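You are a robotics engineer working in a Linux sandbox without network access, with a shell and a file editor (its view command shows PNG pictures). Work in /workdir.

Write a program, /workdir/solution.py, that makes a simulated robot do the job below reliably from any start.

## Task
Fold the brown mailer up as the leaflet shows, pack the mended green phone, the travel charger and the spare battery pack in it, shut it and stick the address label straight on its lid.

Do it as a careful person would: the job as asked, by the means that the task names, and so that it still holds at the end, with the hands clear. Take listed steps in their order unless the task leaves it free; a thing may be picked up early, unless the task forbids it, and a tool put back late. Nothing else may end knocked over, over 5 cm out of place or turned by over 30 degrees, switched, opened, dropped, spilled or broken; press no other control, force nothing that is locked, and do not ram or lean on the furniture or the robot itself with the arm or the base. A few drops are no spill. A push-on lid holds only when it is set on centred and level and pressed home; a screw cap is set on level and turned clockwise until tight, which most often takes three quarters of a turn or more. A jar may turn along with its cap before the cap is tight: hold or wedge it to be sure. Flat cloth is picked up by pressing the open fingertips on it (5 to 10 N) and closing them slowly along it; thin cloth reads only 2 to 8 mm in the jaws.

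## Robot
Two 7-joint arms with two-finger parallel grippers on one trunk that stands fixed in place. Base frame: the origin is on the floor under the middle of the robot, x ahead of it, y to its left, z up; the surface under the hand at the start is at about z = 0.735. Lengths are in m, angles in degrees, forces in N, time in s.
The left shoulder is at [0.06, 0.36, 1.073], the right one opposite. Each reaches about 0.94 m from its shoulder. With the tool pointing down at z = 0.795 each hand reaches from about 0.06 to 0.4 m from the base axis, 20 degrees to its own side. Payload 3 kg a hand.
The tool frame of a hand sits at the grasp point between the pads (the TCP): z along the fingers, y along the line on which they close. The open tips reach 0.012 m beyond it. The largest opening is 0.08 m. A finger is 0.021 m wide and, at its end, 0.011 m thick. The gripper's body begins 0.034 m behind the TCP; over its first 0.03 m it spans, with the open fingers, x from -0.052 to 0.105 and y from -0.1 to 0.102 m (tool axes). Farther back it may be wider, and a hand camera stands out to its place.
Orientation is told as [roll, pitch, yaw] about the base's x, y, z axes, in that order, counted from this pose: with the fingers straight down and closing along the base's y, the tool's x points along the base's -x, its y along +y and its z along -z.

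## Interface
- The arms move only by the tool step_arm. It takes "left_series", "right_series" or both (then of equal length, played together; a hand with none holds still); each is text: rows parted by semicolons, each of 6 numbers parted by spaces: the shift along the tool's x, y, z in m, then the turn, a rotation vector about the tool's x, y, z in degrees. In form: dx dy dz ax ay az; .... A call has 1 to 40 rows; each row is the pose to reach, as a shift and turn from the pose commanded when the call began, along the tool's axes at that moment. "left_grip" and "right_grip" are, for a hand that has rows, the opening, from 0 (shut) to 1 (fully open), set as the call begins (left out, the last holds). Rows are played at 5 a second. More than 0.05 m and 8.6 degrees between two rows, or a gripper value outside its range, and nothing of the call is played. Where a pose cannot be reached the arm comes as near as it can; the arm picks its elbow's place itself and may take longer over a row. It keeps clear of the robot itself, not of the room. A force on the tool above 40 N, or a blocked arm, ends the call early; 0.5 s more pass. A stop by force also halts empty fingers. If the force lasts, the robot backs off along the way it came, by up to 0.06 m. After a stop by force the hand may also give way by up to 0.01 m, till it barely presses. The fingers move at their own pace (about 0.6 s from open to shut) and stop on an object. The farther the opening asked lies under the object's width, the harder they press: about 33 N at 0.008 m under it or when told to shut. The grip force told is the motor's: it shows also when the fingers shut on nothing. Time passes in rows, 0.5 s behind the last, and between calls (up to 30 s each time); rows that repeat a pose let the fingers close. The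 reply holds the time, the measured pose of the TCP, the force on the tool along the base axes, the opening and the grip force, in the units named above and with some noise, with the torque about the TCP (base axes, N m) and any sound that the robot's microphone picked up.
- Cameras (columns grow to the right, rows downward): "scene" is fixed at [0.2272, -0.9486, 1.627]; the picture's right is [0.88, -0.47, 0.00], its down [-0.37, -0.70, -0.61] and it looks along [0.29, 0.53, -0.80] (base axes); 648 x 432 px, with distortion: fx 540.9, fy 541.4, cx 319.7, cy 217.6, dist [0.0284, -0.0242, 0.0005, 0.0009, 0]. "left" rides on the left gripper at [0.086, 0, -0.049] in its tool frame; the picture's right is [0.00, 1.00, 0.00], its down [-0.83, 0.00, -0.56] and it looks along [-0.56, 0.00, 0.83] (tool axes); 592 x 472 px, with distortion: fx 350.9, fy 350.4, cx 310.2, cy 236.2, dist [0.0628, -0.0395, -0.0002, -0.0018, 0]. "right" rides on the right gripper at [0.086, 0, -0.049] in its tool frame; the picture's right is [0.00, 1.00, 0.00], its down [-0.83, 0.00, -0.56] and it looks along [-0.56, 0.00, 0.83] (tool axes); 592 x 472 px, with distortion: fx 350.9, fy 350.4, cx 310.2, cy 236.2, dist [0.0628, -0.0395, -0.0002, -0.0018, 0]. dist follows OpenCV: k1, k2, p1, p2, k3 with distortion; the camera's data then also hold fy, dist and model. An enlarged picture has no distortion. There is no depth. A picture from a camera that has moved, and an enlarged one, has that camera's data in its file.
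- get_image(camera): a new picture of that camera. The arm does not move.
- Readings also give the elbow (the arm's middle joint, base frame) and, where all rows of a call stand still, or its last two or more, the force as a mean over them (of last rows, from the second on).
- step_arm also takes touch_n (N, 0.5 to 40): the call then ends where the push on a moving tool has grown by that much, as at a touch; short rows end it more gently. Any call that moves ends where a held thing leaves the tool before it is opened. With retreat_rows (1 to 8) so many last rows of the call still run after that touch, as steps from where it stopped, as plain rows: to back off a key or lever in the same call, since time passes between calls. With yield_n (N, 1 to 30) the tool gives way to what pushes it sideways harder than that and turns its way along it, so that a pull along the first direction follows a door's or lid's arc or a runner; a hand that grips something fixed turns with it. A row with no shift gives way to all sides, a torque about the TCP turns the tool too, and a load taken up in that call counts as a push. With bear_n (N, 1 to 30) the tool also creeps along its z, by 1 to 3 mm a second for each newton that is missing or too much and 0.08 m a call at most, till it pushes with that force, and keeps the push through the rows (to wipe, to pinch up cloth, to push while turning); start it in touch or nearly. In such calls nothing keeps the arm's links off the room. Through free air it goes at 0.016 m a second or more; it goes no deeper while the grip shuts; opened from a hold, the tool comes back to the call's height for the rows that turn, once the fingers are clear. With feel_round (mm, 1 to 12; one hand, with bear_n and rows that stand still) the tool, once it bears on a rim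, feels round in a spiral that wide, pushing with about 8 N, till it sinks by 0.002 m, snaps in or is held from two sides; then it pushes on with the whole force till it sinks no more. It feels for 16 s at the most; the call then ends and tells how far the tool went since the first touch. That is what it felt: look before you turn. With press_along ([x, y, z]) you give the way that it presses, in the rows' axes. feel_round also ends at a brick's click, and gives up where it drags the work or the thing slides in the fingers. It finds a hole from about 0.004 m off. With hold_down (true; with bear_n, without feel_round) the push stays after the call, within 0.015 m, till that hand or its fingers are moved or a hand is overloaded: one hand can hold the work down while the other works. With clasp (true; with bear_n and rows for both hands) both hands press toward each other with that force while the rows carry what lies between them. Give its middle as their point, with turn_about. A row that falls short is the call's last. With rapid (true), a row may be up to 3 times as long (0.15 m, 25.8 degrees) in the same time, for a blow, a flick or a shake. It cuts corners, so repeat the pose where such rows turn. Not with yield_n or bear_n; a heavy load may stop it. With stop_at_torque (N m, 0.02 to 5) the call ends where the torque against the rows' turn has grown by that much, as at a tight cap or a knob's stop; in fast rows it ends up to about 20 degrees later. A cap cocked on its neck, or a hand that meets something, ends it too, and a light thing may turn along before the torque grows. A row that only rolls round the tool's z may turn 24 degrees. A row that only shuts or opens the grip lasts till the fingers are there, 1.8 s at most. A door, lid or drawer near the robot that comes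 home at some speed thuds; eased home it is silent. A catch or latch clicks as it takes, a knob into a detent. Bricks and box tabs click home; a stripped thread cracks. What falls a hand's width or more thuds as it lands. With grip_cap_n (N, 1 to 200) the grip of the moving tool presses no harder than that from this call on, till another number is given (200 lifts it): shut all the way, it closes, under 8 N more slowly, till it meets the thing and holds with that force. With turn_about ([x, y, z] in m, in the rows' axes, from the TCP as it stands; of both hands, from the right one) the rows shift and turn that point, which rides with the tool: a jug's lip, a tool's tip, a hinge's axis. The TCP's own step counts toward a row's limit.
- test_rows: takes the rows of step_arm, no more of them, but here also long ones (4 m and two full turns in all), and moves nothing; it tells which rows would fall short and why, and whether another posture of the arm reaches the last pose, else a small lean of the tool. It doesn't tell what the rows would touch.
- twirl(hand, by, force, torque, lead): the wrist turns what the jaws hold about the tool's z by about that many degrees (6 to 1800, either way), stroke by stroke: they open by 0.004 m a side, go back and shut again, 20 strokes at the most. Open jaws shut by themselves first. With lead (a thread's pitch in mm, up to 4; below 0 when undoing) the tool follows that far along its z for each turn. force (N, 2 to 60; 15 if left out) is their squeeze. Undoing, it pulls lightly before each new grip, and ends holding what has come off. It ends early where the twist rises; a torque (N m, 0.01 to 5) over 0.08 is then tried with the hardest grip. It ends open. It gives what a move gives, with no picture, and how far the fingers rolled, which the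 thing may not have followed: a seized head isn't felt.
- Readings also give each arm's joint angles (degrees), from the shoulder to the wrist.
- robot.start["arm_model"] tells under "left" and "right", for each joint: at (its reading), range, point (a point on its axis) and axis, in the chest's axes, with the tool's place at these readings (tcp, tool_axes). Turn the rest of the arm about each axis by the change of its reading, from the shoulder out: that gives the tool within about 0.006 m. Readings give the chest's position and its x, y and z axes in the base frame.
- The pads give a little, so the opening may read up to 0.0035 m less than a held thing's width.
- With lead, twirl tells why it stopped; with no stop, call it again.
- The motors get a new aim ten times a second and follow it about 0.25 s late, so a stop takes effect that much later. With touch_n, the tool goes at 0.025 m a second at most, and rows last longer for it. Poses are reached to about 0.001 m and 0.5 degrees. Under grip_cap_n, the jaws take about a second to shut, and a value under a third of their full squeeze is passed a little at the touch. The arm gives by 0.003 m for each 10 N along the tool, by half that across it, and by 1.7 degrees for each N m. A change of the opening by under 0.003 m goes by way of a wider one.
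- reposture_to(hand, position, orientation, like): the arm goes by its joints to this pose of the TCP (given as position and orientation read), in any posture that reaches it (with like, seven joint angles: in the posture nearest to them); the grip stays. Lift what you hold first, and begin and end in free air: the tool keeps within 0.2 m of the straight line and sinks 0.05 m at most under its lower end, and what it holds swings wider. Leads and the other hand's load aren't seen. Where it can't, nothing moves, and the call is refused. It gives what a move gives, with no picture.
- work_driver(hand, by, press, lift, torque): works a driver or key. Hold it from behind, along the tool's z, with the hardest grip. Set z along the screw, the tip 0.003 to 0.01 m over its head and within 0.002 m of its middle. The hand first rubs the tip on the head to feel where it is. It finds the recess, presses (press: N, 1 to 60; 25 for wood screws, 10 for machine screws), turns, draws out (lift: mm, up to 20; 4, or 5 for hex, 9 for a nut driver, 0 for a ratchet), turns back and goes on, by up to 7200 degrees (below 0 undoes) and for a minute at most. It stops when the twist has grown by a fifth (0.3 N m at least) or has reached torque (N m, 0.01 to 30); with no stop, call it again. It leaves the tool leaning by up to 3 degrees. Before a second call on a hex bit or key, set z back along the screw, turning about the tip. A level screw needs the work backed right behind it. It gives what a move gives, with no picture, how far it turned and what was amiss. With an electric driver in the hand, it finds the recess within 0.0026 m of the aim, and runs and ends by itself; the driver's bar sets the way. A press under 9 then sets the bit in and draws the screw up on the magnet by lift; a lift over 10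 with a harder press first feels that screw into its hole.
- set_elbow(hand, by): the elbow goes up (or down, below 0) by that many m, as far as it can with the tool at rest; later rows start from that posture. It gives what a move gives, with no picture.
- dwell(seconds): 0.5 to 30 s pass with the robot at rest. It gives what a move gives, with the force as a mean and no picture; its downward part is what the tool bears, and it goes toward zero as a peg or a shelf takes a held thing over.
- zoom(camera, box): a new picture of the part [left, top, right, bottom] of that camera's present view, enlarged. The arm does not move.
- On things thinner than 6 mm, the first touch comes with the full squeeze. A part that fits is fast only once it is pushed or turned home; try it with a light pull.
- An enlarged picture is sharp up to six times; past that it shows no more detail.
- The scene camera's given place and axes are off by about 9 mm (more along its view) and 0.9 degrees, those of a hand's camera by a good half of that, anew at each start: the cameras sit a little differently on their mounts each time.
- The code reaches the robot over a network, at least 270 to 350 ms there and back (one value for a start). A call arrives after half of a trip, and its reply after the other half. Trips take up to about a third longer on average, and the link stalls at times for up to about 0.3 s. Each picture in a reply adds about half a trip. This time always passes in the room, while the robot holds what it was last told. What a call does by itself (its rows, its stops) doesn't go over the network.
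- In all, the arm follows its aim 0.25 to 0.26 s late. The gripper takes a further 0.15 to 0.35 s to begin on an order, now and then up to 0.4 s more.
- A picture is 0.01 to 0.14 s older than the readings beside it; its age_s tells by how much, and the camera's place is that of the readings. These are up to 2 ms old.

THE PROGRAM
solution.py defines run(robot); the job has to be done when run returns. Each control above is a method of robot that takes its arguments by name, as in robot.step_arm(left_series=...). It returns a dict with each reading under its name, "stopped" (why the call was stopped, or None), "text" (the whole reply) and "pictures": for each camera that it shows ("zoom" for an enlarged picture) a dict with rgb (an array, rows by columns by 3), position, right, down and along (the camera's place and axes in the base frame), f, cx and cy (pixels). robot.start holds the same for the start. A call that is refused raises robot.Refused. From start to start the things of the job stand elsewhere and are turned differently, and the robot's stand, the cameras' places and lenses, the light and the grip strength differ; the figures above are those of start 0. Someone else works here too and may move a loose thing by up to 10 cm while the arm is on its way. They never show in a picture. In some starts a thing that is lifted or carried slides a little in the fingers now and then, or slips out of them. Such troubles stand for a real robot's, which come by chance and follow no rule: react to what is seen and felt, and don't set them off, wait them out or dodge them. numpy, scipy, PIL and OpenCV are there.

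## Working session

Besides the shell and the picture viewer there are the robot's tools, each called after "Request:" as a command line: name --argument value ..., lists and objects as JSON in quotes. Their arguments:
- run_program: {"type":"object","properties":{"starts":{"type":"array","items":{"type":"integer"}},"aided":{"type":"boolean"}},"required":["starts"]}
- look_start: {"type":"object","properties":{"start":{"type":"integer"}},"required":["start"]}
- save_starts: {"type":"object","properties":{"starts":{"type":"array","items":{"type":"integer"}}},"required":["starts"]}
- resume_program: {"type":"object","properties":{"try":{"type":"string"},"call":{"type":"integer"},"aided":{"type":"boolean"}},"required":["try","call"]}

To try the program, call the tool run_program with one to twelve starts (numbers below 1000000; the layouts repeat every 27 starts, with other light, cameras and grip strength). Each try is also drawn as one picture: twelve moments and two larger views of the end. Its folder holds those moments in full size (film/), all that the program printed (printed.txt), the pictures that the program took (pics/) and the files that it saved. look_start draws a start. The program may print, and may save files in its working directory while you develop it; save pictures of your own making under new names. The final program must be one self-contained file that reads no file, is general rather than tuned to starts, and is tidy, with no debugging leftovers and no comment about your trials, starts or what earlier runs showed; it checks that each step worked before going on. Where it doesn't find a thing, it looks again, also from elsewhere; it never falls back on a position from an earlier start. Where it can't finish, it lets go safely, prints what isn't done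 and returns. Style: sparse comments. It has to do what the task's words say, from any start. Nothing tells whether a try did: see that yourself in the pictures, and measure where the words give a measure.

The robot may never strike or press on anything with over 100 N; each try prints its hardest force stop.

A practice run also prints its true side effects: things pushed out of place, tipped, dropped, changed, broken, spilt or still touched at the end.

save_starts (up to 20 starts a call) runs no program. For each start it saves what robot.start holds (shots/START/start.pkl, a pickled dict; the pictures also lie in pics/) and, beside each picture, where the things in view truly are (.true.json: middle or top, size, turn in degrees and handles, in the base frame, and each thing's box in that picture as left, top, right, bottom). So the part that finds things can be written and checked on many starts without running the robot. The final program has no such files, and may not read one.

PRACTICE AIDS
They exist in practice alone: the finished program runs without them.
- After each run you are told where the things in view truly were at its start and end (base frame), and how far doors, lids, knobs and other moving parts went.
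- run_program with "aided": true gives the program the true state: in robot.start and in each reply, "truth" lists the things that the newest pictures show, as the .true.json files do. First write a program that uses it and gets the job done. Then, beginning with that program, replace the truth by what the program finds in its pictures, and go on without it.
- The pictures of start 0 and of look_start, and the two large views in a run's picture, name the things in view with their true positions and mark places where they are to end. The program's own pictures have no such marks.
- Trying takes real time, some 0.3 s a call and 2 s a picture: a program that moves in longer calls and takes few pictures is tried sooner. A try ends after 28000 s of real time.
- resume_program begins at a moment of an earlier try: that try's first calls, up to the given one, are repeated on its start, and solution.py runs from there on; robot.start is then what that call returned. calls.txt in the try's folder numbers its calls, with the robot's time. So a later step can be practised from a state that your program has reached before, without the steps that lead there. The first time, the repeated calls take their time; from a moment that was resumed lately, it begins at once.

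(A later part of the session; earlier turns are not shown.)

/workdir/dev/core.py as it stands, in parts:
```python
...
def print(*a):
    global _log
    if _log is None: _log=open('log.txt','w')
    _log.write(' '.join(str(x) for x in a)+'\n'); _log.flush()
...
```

View /workdir/tmp/m.png

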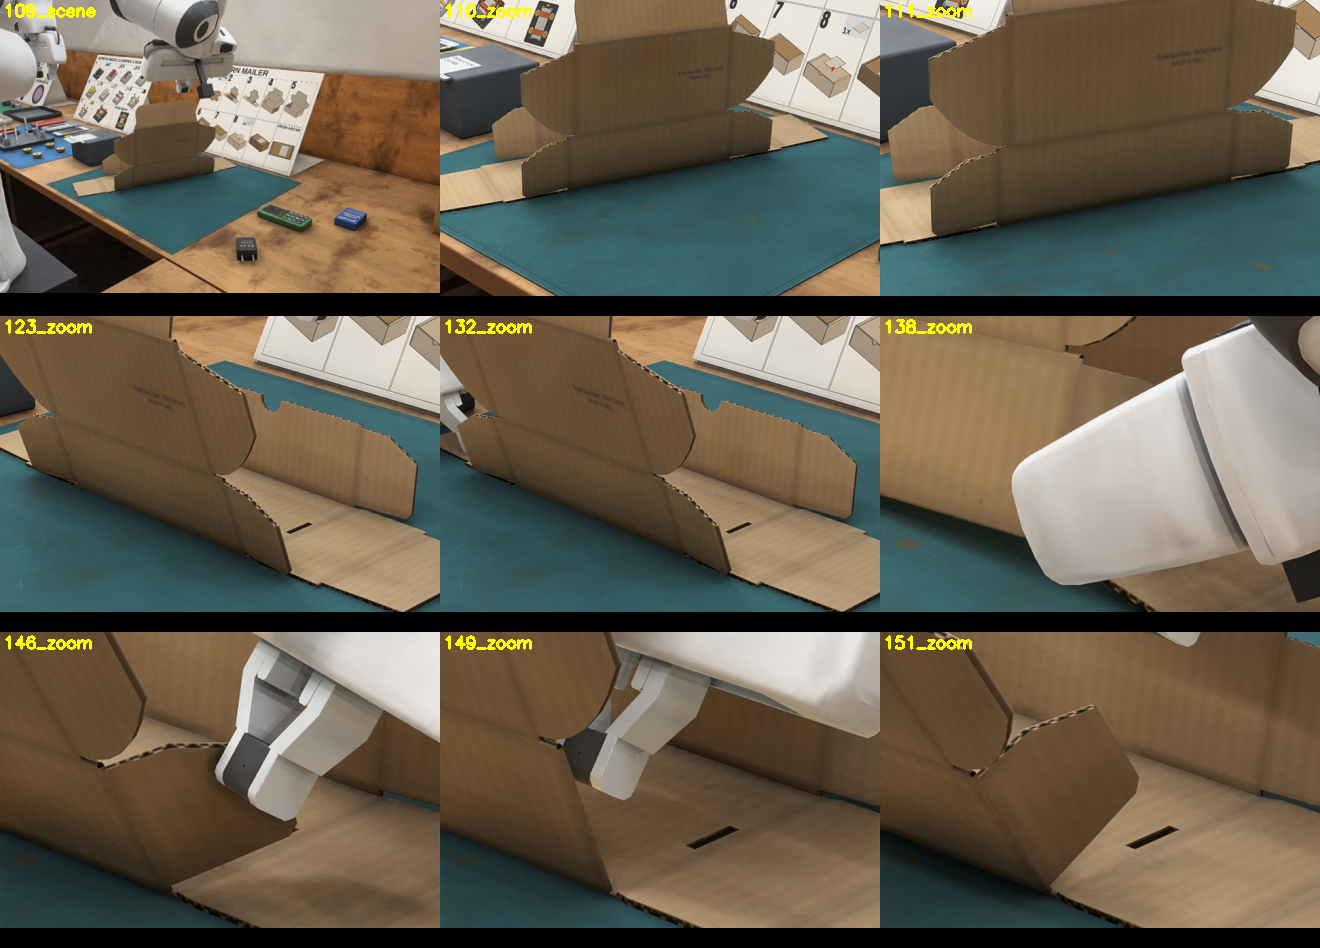

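```bash
cd /workdir && ls runs/061_start7/film; python3 - <<'E'
import cv2,glob,numpy as np
fs=sorted(glob.glob('/workdir/runs/061_start7/film/*'))
ims=[cv2.imread(f) for f in fs[:6]]
print([i.shape for i in ims])
ims=[cv2.resize(i,(640,427)) for i in ims]
cv2.imwrite('/workdir/tmp/m.png',np.vstack([np.hstack(ims[i:i+2]) for i in(0,2,4)]))
E
```

```text
00_86s.png
01_99s.png
02_105s.png
03_119s.png
04_135s.png
05_147s.png
06_163s.png
07_168s.png
08_188s.png
09_210s.png
10_223s.png
11_245s.png
[(400, 640, 3), (400, 640, 3), (400, 640, 3), (400, 640, 3), (400, 640, 3), (400, 640, 3)]
```

View /workdir/tmp/m.png

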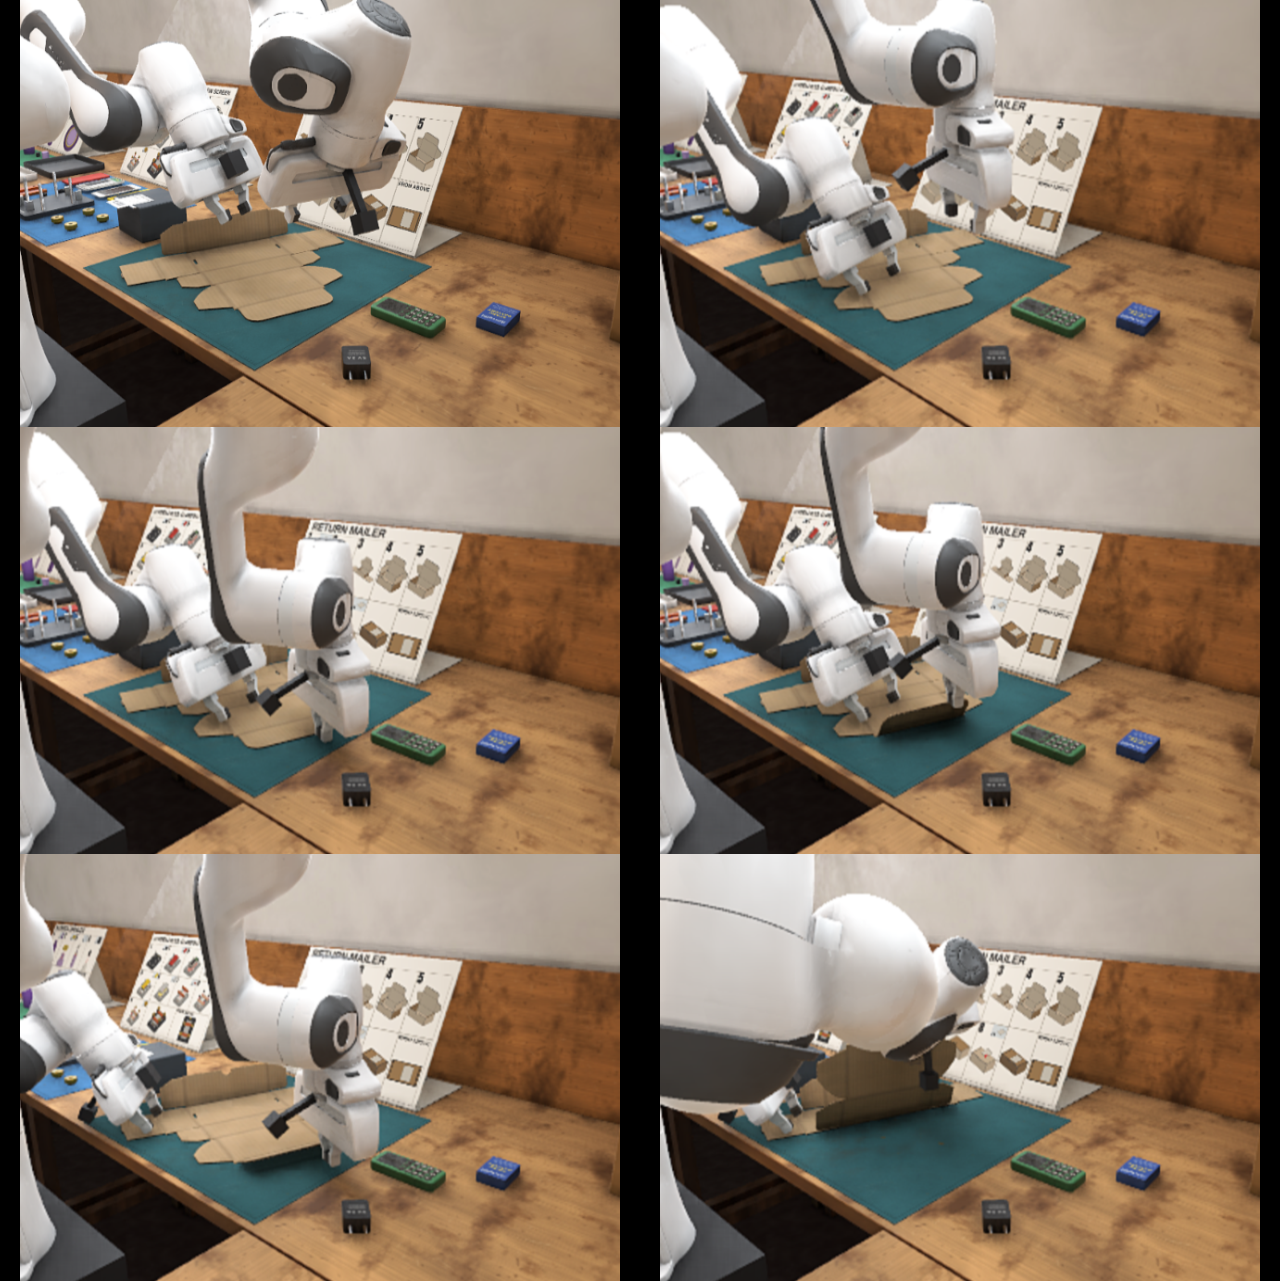

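```bash
cd /workdir; ls; ls dev tmp | head -120; wc -l dev/*.py; cat mk.sh l.sh m.py
```

```text
__pycache__
dev
dry.py
l.sh
m.py
mk.sh
pics
runs
shots
solution.py
start0
tmp
dev:
arm.py
armdata.py
core.py
e1.py
e10.py
e11.py
e12.py
e13.py
e14.py
e15.py
e16.py
e17.py
e18.py
e19.py
e2.py
e20.py
e21.py
e22.py
e3.py
e4.py
e5.py
e6.py
e7.py
e8.py
e9.py
fold.py
kin.py
lib.py
model.py

tmp:
a.png
ear.py
leaf1.png
leaf2.png
lib.py
lib0.py
log.txt
m.png
off.py
outl.png
outl.py
ov.py
rect.png
rect.py
scan.py
sheet.py
sheet0.png
sheet1.png
sheet2.png
sheet3.png
t1.py
t2.py
t3.py
t4.py
t5.py
t6.py
top.py
   43 dev/arm.py
    1 dev/armdata.py
  155 dev/core.py
   33 dev/e1.py
   22 dev/e10.py
   33 dev/e11.py
   15 dev/e12.py
   30 dev/e13.py
   48 dev/e14.py
   20 dev/e15.py
   49 dev/e16.py
   28 dev/e17.py
   29 dev/e18.py
   50 dev/e19.py
   27 dev/e2.py
    6 dev/e20.py
   23 dev/e21.py
   24 dev/e22.py
   42 dev/e3.py
   15 dev/e4.py
   44 dev/e5.py
   40 dev/e6.py
   42 dev/e7.py
   33 dev/e8.py
   33 dev/e9.py
  175 dev/fold.py
   91 dev/kin.py
  108 dev/lib.py
   43 dev/model.py
 1302 total
#!/bin/bash
# mk.sh eNN [dry-start] [FROM]
cd /workdir; (echo "FROM=${3:-0}"; cat dev/core.py dev/arm.py dev/armdata.py dev/model.py dev/fold.py dev/$1.py) > solution.py
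if [ -n "$2" ]; then python3 dry.py $2 || echo 'def run(robot): pass' > solution.py; fi
#!/usr/bin/env python3
import sys,glob,re
d=sorted(glob.glob('/workdir/runs/*_*'))[-1]; print(d)
calls=[l.split() for l in open(d+'/calls.txt') if l[0].isdigit()]
for l in open(d+'/log.txt').read().split('\n'):
    m=re.search(r'at time ([0-9.]+)',l)
    if m: l+=' = call '+min(calls,key=lambda c:abs(float(c[1])-float(m.group(1))))[0]
    print(l[:220])
print(''.join(open(d+'/printed.txt').readlines()[-1:]))
import sys,glob,cv2,numpy as np,os
d=sorted(glob.glob('/workdir/runs/*_*'))[-1]
a=sys.argv[1:]
if a and a[0].startswith('r'): d=glob.glob('/workdir/runs/%s_*'%a[0][1:].zfill(3))[0]; a=a[1:]
fs=[f for f in sorted(glob.glob(d+'/pics/*.png')) if not os.path.basename(f).startswith('000')]
if a:
    sel=[]
    for x in a:
        if ':' in x:
            q=[int(v) if v else None for v in x.split(':')]; sel+=fs[slice(*q)]
        else: sel.append(fs[int(x)])
    fs=sel
n=len(fs);cols=1 if n==1 else 2 if n<=4 else 3 if n<=9 else 4;w={1:640,2:600,3:440,4:350}[cols];h=int(w*.72)
ims=[]
for f in fs:
    im=cv2.imread(f);k=min(w/im.shape[1],h/im.shape[0]);im=cv2.resize(im,None,fx=k,fy=k,interpolation=cv2.INTER_AREA)
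    o=np.zeros((h,w,3),np.uint8);o[:im.shape[0],:im.shape[1]]=im[:h,:w];cv2.putText(o,os.path.basename(f)[:-4],(3,16),0,.55,(0,255,255),2);ims.append(o)
while len(ims)%cols: ims.append(ims[0]*0)
cv2.imwrite('/workdir/tmp/m.png',np.vstack([np.hstack(ims[i:i+cols]) for i in range(0,len(ims),cols)]));print(d,n)
```

```bash
cd /workdir; cat dev/core.py
```

```text
import numpy as np, cv2, time, pickle
from scipy.spatial.transform import Rotation as Rot
np.set_printoptions(precision=1,suppress=True,linewidth=200)
_log=None
def print(*a):
    global _log
    if _log is None: _log=open('log.txt','w')
    _log.write(' '.join(str(x) for x in a)+'\n'); _log.flush()
def short(k): return ''.join(w[0] for w in k.replace('brown mailer ','').split()).upper()
R0=np.diag([-1.,1.,-1.])
X,Y,UP=np.eye(3)
HANDS=('left','right')
OTHER=dict(left='right',right='left')
class Trouble(Exception): pass
def sin(a): return np.sin(np.radians(a))
def cos(a): return np.cos(np.radians(a))
def norm(v): return float(np.linalg.norm(v))
def rpy2R(o): return Rot.from_euler('xyz',o,degrees=True).as_matrix()@R0
def R2rpy(R): return Rot.from_matrix(R@R0.T).as_euler('xyz',degrees=True)
def unit(v):
    v=np.array(v,float); return v/norm(v)
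def rot(axis,deg): return Rot.from_rotvec(unit(axis)*deg,degrees=True).as_matrix()
def Rz(d): return rot(UP,d)
def rotvec(R): return Rot.from_matrix(R).as_rotvec(degrees=True)
def frame(z,x=None,y=None):
    z=unit(z)
    if x is not None:
        x=np.array(x,float); x=unit(x-z*(x@z)); return np.c_[x,np.cross(z,x),z]
    y=np.array(y,float); y=unit(y-z*(y@z)); return np.c_[np.cross(y,z),y,z]
def interp(a,b,step=40,ang=8):
    rv=rotvec(a[1].T@b[1])
    n=int(max(1,np.ceil(norm(b[0]-a[0])/step),np.ceil(norm(rv)/ang)))
    return [(a[0]+(b[0]-a[0])*k/n,a[1]@Rot.from_rotvec(rv*k/n,degrees=True).as_matrix()) for k in range(1,n+1)]
class Bot:
    """All lengths in mm."""
    def __init__(s,robot):
        s.r=robot; s.last=robot.start; s.ref=(np.zeros(3),np.eye(3)); s.truth={}
        s.cmd={h:s.pose(h) for h in HANDS}
        s.chain={h:Chain((robot.start.get('arm_model') or ARM)[h],np.array(robot.start['chest position'])) for h in HANDS}
    def posture(s,h,path,other=None):
        """Joint angles at the first pose from which the arm follows the path with the most room."""
        ch=s.chain[h]; found=[]; now=s.joints(h)
        if other is None: other=s.chain[OTHER[h]].balls(s.joints(OTHER[h]))
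        fine=[w for a,b in zip(path,path[1:]) for w in interp(a,b,60,15)]
        for q7 in (-45,-150,60):
            q0=np.array([42,12,0,110,0,58,q7] if h=='left' else [-10,10,0,120,0,50,q7],float)
            for w in interp(ch.fk(q0)[:2],path[0],80,25): q0,e=ch.ik(*w,q0,n=5,out=20)
            for out in (20,0,40):
                q=ch.ik(*path[0],ch.ik(*path[0],q0,n=15,out=out)[0])[0]
                if any(norm(q-f[1])<8 for f in found): continue
                score=99; r=q
                for w in [path[0]]+fine:
                    r,e=ch.ik(*w,r,n=10)
                    room=np.minimum(r-ch.lim[:,0],ch.lim[:,1]-r).min()
                    score=min(score,min(room,20)-10*max(0,e-.5),gap(ch.balls(r),other)-35)
                found.append((score-.004*np.abs(q-now).sum(),q))
        return sorted(found,key=lambda f:-f[0])
    def fly(s,h,path):
        p,R=path[0]; found=[f for f in s.posture(h,path) if f[0]>-25]
        if not found: raise Trouble('out of reach')
        for score,q in found[:3]:
            try: s.last=s.r.reposture_to(hand=h,position=[float(v)/1000 for v in p],orientation=[float(v) for v in R2rpy(R)],like=[float(v) for v in q])
            except s.r.Refused as e: print('   refused',q,e); continue
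            s.cmd[h]=(np.array(p,float),R); s.log(h,s.cmd[h]); print('   q %.0f'%score,q,s.joints(h))
            return
        s.go(h,p,R)
    def pose(s,h): return np.array(s.last[h+'_position'])*1000,rpy2R(s.last[h+'_orientation'])
    def force(s,h): return np.array(s.last.get(h+'_mean force',s.last[h+'_force']))
    def width(s,h): return s.last[h+'_gripper_width']*1000
    def joints(s,h): return np.array(s.last[h+'_joint angles'])
    def sync(s,h): s.cmd[h]=s.pose(h)
    def rows(s,h,poses):
        p0,Ra=s.cmd[h]
        return ';'.join(' '.join('%.5f'%v for v in np.r_[Ra.T@(p-p0)/1000,rotvec(Ra.T@R)]) for p,R in poses)
    def log(s,h,goal):
        p,R=s.pose(h); c,M=s.ref
        ex=' | '.join(l for l in s.last['text'].split('\n') if not l.startswith(('time','left_','right_','chest','left joints','right joints','stops so')))
        print('#%d t=%.0f'%(s.r._n,s.last['time']),h[0],M.T@(p-c),'err',M.T@(p-goal[0]),'%.1f'%norm(rotvec(R.T@goal[1])),'F',M.T@s.force(h),'w %.1f'%s.width(h),'g %.0f'%gap(*[s.chain[k].balls(s.joints(k)) for k in HANDS]),
              'touch' if 'as much as was asked' in ex else ex[:200])
    def play(s,paths,grip={},soft=False,**kw):
        n=max(len(v) for v in paths.values())
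        paths={h:v+[v[-1]]*(n-len(v)) for h,v in paths.items()}
        for i in range(0,n,40):
            a={h+'_series':s.rows(h,v[i:i+40]) for h,v in paths.items()}
            if i==0: a.update({h+'_grip':min(1,g/80) for h,g in grip.items() if g is not None})
            old=dict(s.cmd)
            s.last=s.r.step_arm(**a,**kw)
            for h,v in paths.items():
                goal=s.cmd[h]=v[i:i+40][-1]; p=s.pose(h)[0]
                s.log(h,goal)
                if s.last['stopped']:
                    line=[old[h]]+v[i:i+40]
                    fine=[q for u,w in zip(line,line[1:]) for q in interp(u,w,.1,.2)]+[old[h]]
                    s.cmd[h]=min(fine,key=lambda q:norm(q[0]-p))
                    if 'as much as was asked' not in s.last['text']: s.sync(h)
                elif 'bear_n' in kw:
                    d=old[h][1]@np.array(kw.get('press_along',[0,0,1.]))
                    s.cmd[h]=(goal[0]+d*(d@(p-goal[0])),goal[1])
            if 'out of reach' in s.last['text']:
                for h in paths: s.sync(h)
                print([s.joints(h) for h in HANDS])
                if not soft: raise Trouble('out of reach')
            if s.last['stopped']:
                if not soft and 'as much as was asked' not in s.last['text']: raise Trouble(s.last['stopped'])
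                break
        return s.last
    def via(s,h,poses,grip=None,step=40,ang=8,hold=0,**kw):
        path=[];cur=s.cmd[h]
        for q in poses:
            q=(np.array(q[0],float),q[1]); path+=interp(cur,q,step,ang); cur=q
        return s.play({h:path+[path[-1]]*hold},{h:grip},**kw)
    def go(s,h,p,R=None,**kw): return s.via(h,[(p,s.cmd[h][1] if R is None else R)],**kw)
    def shift(s,h,d,**kw): return s.go(h,s.cmd[h][0]+d,**kw)
    def exact(s,h,p,R=None,tol=.6,n=2,**kw):
        R=s.cmd[h][1] if R is None else R
        s.go(h,p,R,hold=1,**kw)
        for i in range(n):
            if norm(s.pose(h)[0]-p)<tol: break
            s.sync(h); s.go(h,p,R,hold=1)
        s.sync(h)
    def touch(s,h,d,force=2,step=1):
        return bool(s.shift(h,d,touch_n=force,step=step,soft=True)['stopped'])
    def pic(s,cam,box=None,show=True):
        r=s.r.get_image(camera=cam) if box is None else s.r.zoom(camera=cam,box=[float(v) for v in box])
        if 'truth' in r:
            s.truth={t['name']:t for t in r['truth']}
            if show: print('  pic #%d'%s.r._n,cam,' '.join('%s=%.0f'%(short(k),t['now']) for k,t in sorted(s.truth.items()) if 'now' in t),[(t['centre'],t['yaw'],t['tilt']) for k,t in s.truth.items() if k=='brown mailer'])
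        return list(r['pictures'].values())[0]
def project(pic,P):
    R=np.array([pic['right'],pic['down'],pic['along']]);q=(np.array(P)-np.array(pic['position'])*1000)@R.T
    z=np.maximum(q[...,2],1);x=q[...,0]/z;y=q[...,1]/z
    if pic.get('dist') is not None:
        k1,k2,p1,p2,k3=pic['dist'];r2=np.minimum(x*x+y*y,1.6);g=1+k1*r2+k2*r2**2+k3*r2**3
        x,y=x*g+2*p1*x*y+p2*(r2+2*x*x),y*g+p1*(r2+2*y*y)+2*p2*x*y
    return np.stack([pic['f']*x+pic['cx'],pic.get('fy',pic['f'])*y+pic['cy']],-1)
def zoom_at(b,cam,ref,P,half):
    u,v=project(ref,P); H,W=ref['rgb'].shape[:2]; hh=half*H/W
    u=np.clip(u,half,W-half); v=np.clip(v,hh,H-hh)
    return b.pic(cam,[u-half,v-hh,u+half,v+hh])
def blank_pose(truth):
    piv={'back wall':(0,51.3),'front wall':(0,-51.3)}
    T={t['name']:t for t in truth}; m=T['brown mailer']
    flat=all(abs(t.get('now',0))<2 for t in truth)
    if flat: piv.update({'lid':(0,112.2),'tuck flap':(0,212.2)})
    for n,g in(('left',-1),('right',1)):
        piv.update({n+' outer wall':(g*93.3,0)})
        if flat: piv.update({n+' back ear':(g*90,82.7),n+' front ear':(g*90,-82.7),n+' inner wall':(g*161.1,0),n+' wall top':(g*154.4,0),n+' lid wing':(g*82,160.7)})
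    A=[(0,0)];B=[m['centre'][:2]]
    for k,v in piv.items():
        if 'brown mailer '+k in T: A.append(v);B.append(T['brown mailer '+k]['pivot'][:2])
    A=np.array(A);B=np.array(B)*1000
    a=(A-A.mean(0))@[1,1j];bb=(B-B.mean(0))@[1,1j]
    yaw=np.degrees(np.angle((bb*a.conj()).sum())) if len(A)>3 else m['yaw']
    M=Rz(yaw); c=B.mean(0)-M[:2,:2]@A.mean(0)
    return np.r_[c,738.5],M
```

```bash
cd /workdir; cat dev/fold.py dev/e21.py
```

```text
TIP,BACK=12,11
def heading(a): return np.array([cos(a),sin(a),0.])
def lean(d,t,x=None):
    """Tool axes with the wrist leaning by t toward heading d and the camera toward heading x."""
    return rot(heading(d+90),t)@frame(-UP,x=heading(d if x is None else x))
def drop(R,w=0):
    """How far the fingers reach below the TCP."""
    return TIP*-R[2,2]+9*abs(R[2,0])+(w/2+10)*abs(R[2,1])
def against(P,n,R,w=0):
    """The TCP at which a fingertip touches the point P of a face whose outward normal is n."""
    q=np.tanh(6*R.T@n)
    return P-R@[-9*q[0],-(w/2+10)*q[1],TIP]
def vec(*p): return np.array(p,float)
def span(a,b,step): return np.linspace(a,b,int(np.ceil(abs(b-a)/step))+1)
class Job:
    def __init__(s,robot):
        s.b=Bot(robot); s.sc=robot.start['pictures'].get('scene') if 'pictures' in robot.start else None
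        if s.sc is None: s.sc=s.b.pic('scene',show=False)
        s.A={}; s.c=None; s.top=150
    def place(s,c,M): s.c,s.M=s.b.ref=np.array(c,float),M
    def T(s,p,R): return s.c+s.M@p,s.M@R
    def at(s,h): return s.M.T@(s.b.pose(h)[0]-s.c)
    def aim(s,h): return s.M.T@(s.b.cmd[h][0]-s.c),s.M.T@s.b.cmd[h][1]
    def F(s,h): return s.M.T@s.b.force(h)
    def via(s,h,poses,**kw): return s.b.via(h,[s.T(p,R) for p,R in poses],**kw)
    def go(s,h,p,R=None,**kw): return s.via(h,[(p,s.aim(h)[1] if R is None else R)],**kw)
    def shift(s,h,d,**kw): return s.b.shift(h,s.M@d,**kw)
    def touch(s,h,d,*a): return s.b.touch(h,s.M@d,*a)
    def rise(s,h):
        p=s.aim(h)[0]
        if p[2]<s.top-5: s.go(h,vec(p[0],p[1],s.top))
    def fly(s,h,p,R,*ahead,grip=None,then=()):
        s.rise(h)
        s.b.fly(h,[s.T(*w) for w in((vec(p[0],p[1],max(p[2],s.top)),R),(p,R))+ahead]+list(then))
        if p[2]<s.top: s.go(h,p,R,grip=grip)
    def rep(s,tag,*pts,half=60,fit=False):
        seen={}
        for P in pts:
            u,v=project(s.sc,s.c+s.M@vec(*P)); hh=half*2/3
            u=np.clip(u,half,648-half); v=np.clip(v,hh,432-hh)
            s.b.pic('scene',[u-half,v-hh,u+half,v+hh],show=False); seen.update(s.b.truth)
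        new={short(k):t['now'] for k,t in seen.items() if 'now' in t}; m=seen.get('brown mailer')
        if fit and m: s.place(*blank_pose(list(seen.values())))
        print('>>',tag,' '.join('%s=%.0f'%kv for kv in sorted(new.items()) if abs(kv[1])>.9),m and (m['centre'],m['yaw'],m['tilt']))
    def hold(s,h,p,R,force=30,grip=70):
        b=s.b; p=vec(*p)
        s.go(h,p+UP*(drop(R,grip)+9),R,grip=grip,hold=1)
        b.touch(h,-UP*16)
        down=[float(v) for v in -R.T@UP]
        b.shift(h,0,hold=4,bear_n=force*.8,hold_down=True,press_along=down)
        side=b.force(h)*[1,1,0]
        b.shift(h,side/2.4,step=.7,hold=3,bear_n=force,hold_down=True,press_along=down)
    def let_go(s,h,up=15):
        b=s.b; b.sync(h); b.shift(h,UP*(up+22),step=14); b.sync(h)
    def level(s,h,z,tol=.5):
        for i in range(3):
            d=z-s.at(h)[2]
            if abs(d)<tol: break
            s.shift(h,UP*d*.8,hold=2,step=2)
    def pry(s,h,H,U,L,R,ang,push,shrink=0):
        """Lifts a flat panel's edge by friction. H: a point of its hinge, U: outward, L: its length."""
        P=lambda u,z:H+(u+BACK)*U+(z+TIP)*UP
        for attempt in range(3):
            s.via(h,[(P(L+7,25),R),(P(L+6,5),R),(P(L+6,2.5),R)],grip=0,hold=3)
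            s.level(h,TIP-.3)
            for i in range(2):
                s.touch(h,-U*((s.at(h)-P(L-6,0))@U),2.5,1)
                if (s.at(h)-P(L,0))@U<3.5: break
            s.level(h,TIP-.8)
            for i in range(5):
                d=push-s.F(h)@U
                if d<.15*push: break
                s.shift(h,-U*min(d/2.6,3),step=1,hold=2)
            p0=s.aim(h)[0]; off=U*((s.at(h)-P(L,0))@U+.5)
            arc=lambda a:U*((L-shrink*a/ang)*cos(a)-L)+UP*(L-shrink*a/ang)*sin(a)
            s.via(h,[(p0+arc(a),R) for a in 57/L*np.array([.6,1.5,2.7,4,5.5])],hold=1)
            s.via(h,[(p0+arc(a),R) for a in span(420/L,ang,130/L)],hold=2)
            held=s.F(h)@U>1
            s.rep('pried %s'%held,H+U*L*.4+UP*20)
            s.via(h,[(P(0,0)+off+U*(L*cos(a)+1+(ang-a)*.3)+UP*(L*sin(a)+1),R) for a in span(ang*.9,ang*.1,500/L)])
            if held: return off
        raise Trouble('panel would not lift')
    def front_wall(s):
        h,g='left','right'; H=vec(55,-51.3,0); U=-Y; L=60.4; s.A['FW']=None
        R=lean(0,0); RH=lean(122,28)
        s.fly(h,H+U*80+UP*150,R,(H+U*80,R),(H-U*30+UP*40,R)); s.fly(g,vec(-38,20,150),RH,(vec(-38,20,15),RH)); s.hold(g,(-38,20,0),RH)
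        off=s.pry(h,H,U,L,R,42,11)
        s.let_go(g); s.hold(g,(-45,150,0),RH)
        P=lambda u,z:H+off+(u+BACK)*U+(z+TIP)*UP
        def arc(a):
            if a<=90: return P(L*cos(a)+1.5*sin(a)-np.interp(a,[15,30,60,90],[1,3,1,0]),L*sin(a)-np.interp(a,[15,45,90],[9,10,10]))
            return P(50*cos(a)+1.5*sin(a),50*sin(a)-1.5*cos(a))
        s.via(h,[(arc(15)+U*6,R)]+[(arc(a),R) for a in span(15,135,4)])
        s.via(h,[(arc(a),R) for a in span(137,175,2)],touch_n=30); s.rep('FW bent',(0,-30,20))
        s.b.sync(h)
        s.via(h,[(arc(a),R) for a in span(135,80,12)]+[(arc(80)+UP*40,R)])
        s.let_go(g,100); s.A['FW']=83
    def pinch(s,h,p,R,w=40,up=45):
        s.via(h,[(p-R[:,2]*up,R),(p,R)],grip=w,hold=1)
        s.shift(h,UP*0,grip=0,hold=4)
        if not 0.5<s.b.width(h)<14: raise Trouble('nothing between the fingers')
    def release(s,h,w=40,up=45):
        s.shift(h,UP*0,grip=w,hold=3); s.shift(h,-s.aim(h)[1][:,2]*up)
    def carried(s,p,R,c,yaw):
        c=np.r_[c,s.c[2]]; y0=rotvec(s.M)[2]; turn=(yaw-y0+180)%360-180
        n=int(max(abs(turn)/4,norm(c-s.c)/12))+1
        return [(s.c+(c-s.c)*k+Rz(y0+turn*k)@p,Rz(y0+turn*k)@R) for k in np.linspace(0,1,n+1)]
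    def carry(s,h,c,yaw):
        s.b.via(h,s.carried(*s.aim(h),c,yaw)[1:],hold=1); s.place(np.r_[c,s.c[2]],Rz(yaw))
    def back_wall(s):
        h,g='right','left'; H=vec(-15,51.3,0); U=Y; L=215.7; s.A['BW']=None
        R=lean(0,0,0); RH=lean(-58,28)
        s.via(g,[(vec(48,135,130),RH)]); s.hold(g,(48,135,0),RH)
        s.fly(h,vec(-42,285,150),R,(vec(-42,285,10),R),(vec(-15,285,20),lean(90,30)))
        s.pry(h,vec(-42,212.2,0),U,54.8,R,52,11); s.rep('flap rest',(0,200,20))
        s.shift(h,vec(0,15,10))
        RH=lean(-25,28); s.let_go(g,30); s.go(g,vec(170,0,60),RH); s.hold(g,(170,0,0),RH,grip=60)
        def pose(a):
            t=np.interp(a,[3,10,25,45,77,90,105,150],[28,32,40,50,57,48,32,10]); R=lean(90,t)
            r=np.interp(a,[5,15,30,45,60,77,90,105,120,150],[L-12,L-16,L-18,L-24,L-38,165,120,56,50,48])
            along=U*cos(a)+UP*sin(a); out=U*sin(a)-UP*cos(a)
            return H+along*r+out*1.5-R@vec(-10,0,TIP),R
        p,R=pose(4); p[2]=drop(R)+4.5
        s.via(h,[(p+U*24+UP*10,R),(p+U*22+UP*2,R),(p+U*18,R),(p+U*9,R),(p,R)]+[pose(a) for a in span(5.5,20,1.5)]); s.rep('BW 20',(0,130,20),half=90)
        s.via(h,[pose(a) for a in span(22,77,3)]); s.rep('BW 77',(0,70,80))
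        s.via(h,[pose(a) for a in span(78,105,2)]); s.rep('BW 105',(0,30,80))
        s.via(h,[pose(a) for a in span(108,138,3)])
        s.via(h,[pose(a) for a in span(140,175,2)],touch_n=30); s.rep('BW bent',(0,0,20))
        s.b.sync(h)
        s.via(h,[pose(a) for a in span(135,105,10)]+[(pose(105)[0]+U*d,lean(90,32)) for d in(20,60)])
        s.top=290; s.A.update(BW=82,TF=26); s.rep('BW rest',(0,30,60),half=90)
    def turn_box(s,h,x,c,yaw):
        R=lean(-90,8,180); p=vec(x,-51.3,0)+R[:,2]*-48
        s.fly(h,p-R[:,2]*50,R,then=s.carried(p,R,c,yaw)[::6],grip=40); s.pinch(h,p,R,up=40); s.carry(h,c,yaw); s.release(h); s.shift(h,vec(0,-30,40))
    def ears(s,g):
        h='right'; out=90-90*g; k='LR'[g>0]; s.A[k+'BE']=None
        def at(k,e,R,r,z):
            a=vec(g*cos(e),-k*sin(e),0); n=vec(g*sin(e),k*cos(e),0)
            return against(vec(g*90,k*(51.3+z*.07),z)+a*r+n*1.5,n,R),R
        R=lean(out,62,out+180); p=at(1,-18,R,37,40)[0]
        s.fly(h,vec(g*220,50,90),R,(p,R),at(1,92,R,37,40))
        s.via(h,[(p+X*g*30,R),(p,R)]+[at(1,e,R,37,40) for e in span(-18,88,7)],grip=0); s.rep('back ear 90',(g*90,30,30),half=45)
        s.via(h,[at(1,e,R,37,40) for e in (70,50,35)]+[(at(1,35,R,37,40)[0]+X*g*30,R)])
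        back=lambda e:at(1,e,lean(-90+g*np.interp(e,[45,75],[16,0]),35),35,np.interp(e,[40,70],[36,33]))
        p,R=back(36)
        s.go(h,vec(g*230,0,100)); s.fly(h,vec(g*200,-20,120),R,(p,R),(vec(g*56,25,40),R),(vec(g*56,-28,34),lean(0,0,-90)),(vec(g*235,-22,12),lean(0,0,-90)))
        s.via(h,[(p+vec(g*50,0,50),R),(p+vec(g*30,0,0),R),(p,R)]); s.rep('back ear rest',(g*90,30,30),half=45)
        s.via(h,[back(e) for e in span(36,163,7)]); s.rep('back ear bent',(g*90,30,30),half=45)
        s.via(h,[back(e) for e in span(150,80,12)]+[(back(80)[0]+vec(0,-10,50),back(80)[1])]); s.rep('back ear rest',(g*90,30,30),half=45)
        s.A[k+'BE']=88; s.A[k+'FE']=None
        R=lean(0,0,-90); p=at(-1,-22,R,36,22)[0]
        s.via(h,[(p+UP*60,R),(p,R)]+[at(-1,e,R,34,22) for e in span(-22,165,7)]); s.rep('front ear bent',(g*90,-30,30),half=45)
        s.via(h,[at(-1,e,R,34,22) for e in span(150,85,12)]+[(at(-1,80,R,34,22)[0]+UP*60,R)]); s.rep('front ear rest',(g*90,-30,30),half=45)
        s.A[k+'FE']=88
    def side(s,g):
        k='LR'[g>0]; s.A[k+'OW']=None
        h='right'; U=X*g; H=vec(g*93.2,-22,0); L=126.2; R=lean(0,0,-90)
        s.go(h,H+U*(L+16)+UP*80,R)
        off=s.pry(h,H,U,L,R,40,8,shrink=1)
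        P=lambda u,z,w=0:H+off+(u+BACK+w/2)*U+(z+TIP)*UP
        def arc(a): return P(L*cos(a)+1.5*sin(a)-np.interp(a,[5,15,60,90],[1,3,2,0]),L*sin(a)-np.interp(a,[5,15,45,70,90],[9,10,10,15,24]))
        s.via(h,[(arc(7)+U*6,R)]+[(arc(a),R) for a in span(7,90,2.5)]); s.rep('side up',(g*90,0,50))
        def over(f,w):
            u=-3.3-42*sin(f)+5.5*cos(f); z=61+42*cos(f)+5.5*sin(f)
            return P(u,z,w)
        s.via(h,[(over(f,0),R) for f in span(5,45,5)]); s.rep('side 45',(g*90,0,50))
        for w in(20,40,60): s.go(h,over(45,w),grip=w,hold=1)
        s.via(h,[(over(f,60),R) for f in span(50,95,5)]); s.rep('side 95',(g*90,0,50))
        mid=lambda w,z:H+off+U*(2.5-w/2)+UP*(z+TIP)
        for w,z in((52,53),(44,45),(44,30),(36,22),(28,20),(20,20),(14,20)):
            s.go(h,mid(w,z),grip=w,hold=1,step=4)
            if z<46 and w!=20: s.rep('side w%d'%w,(g*90,0,30),half=45)
        s.go(h,mid(11,20),grip=0,hold=5); s.rep('side shut',(g*90,0,30),half=45)
        s.shift(h,UP*0,grip=24,hold=2); s.shift(h,UP*80); s.rep('side rest',(g*90,0,30),(0,0,30),half=60)
        s.A.update({k+'OW':90,k+'WT':90,k+'IW':90})
def run(robot):
    j=Job(robot); g=-1
    def s0():
        j.front_wall(); j.rep('FW rest',(0,0,20),half=90,fit=True)
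        j.b.shift('right',vec(0,-120,50))
        j.pinch('left',vec(28,-54,47),lean(0,0)); j.carry('left',(550,-240),160); j.release('left')
    def s1():
        j.back_wall()
        j.let_go('left',60); j.b.go('left',vec(400,50,1000),R0)
        j.shift('right',vec(0,40,30))
    def s2():
        j.turn_box('right',-35,(530,-310),90); j.rep('turned',(0,0,20),half=90,fit=True)
        RH=lean(90+90*g,30,90-90*g)
        j.fly('left',vec(-g*168,0,120),RH); j.hold('left',(-g*168,0,0),RH,grip=60)
    def s3(): j.ears(g)
    def s4(): j.side(g)
    steps=[s0,s1,s2,s3,s4]
    if robot.start['time']<1: j.place(*blank_pose(robot.start['truth'])); k=0
    else: k=FROM; j.place(vec(540,-280,738.5),Rz(0)); j.rep('resumed',(0,0,20),half=130,fit=True)
    if k>0: j.A['FW']=83
    if k>1: j.top=290; j.A['BW']=82
    for i in range(k,len(steps)):
        print('>> STEP',i,'at time',j.b.last['time']); j.rep('',(0,0,20),half=90,fit=True); steps[i]()
```

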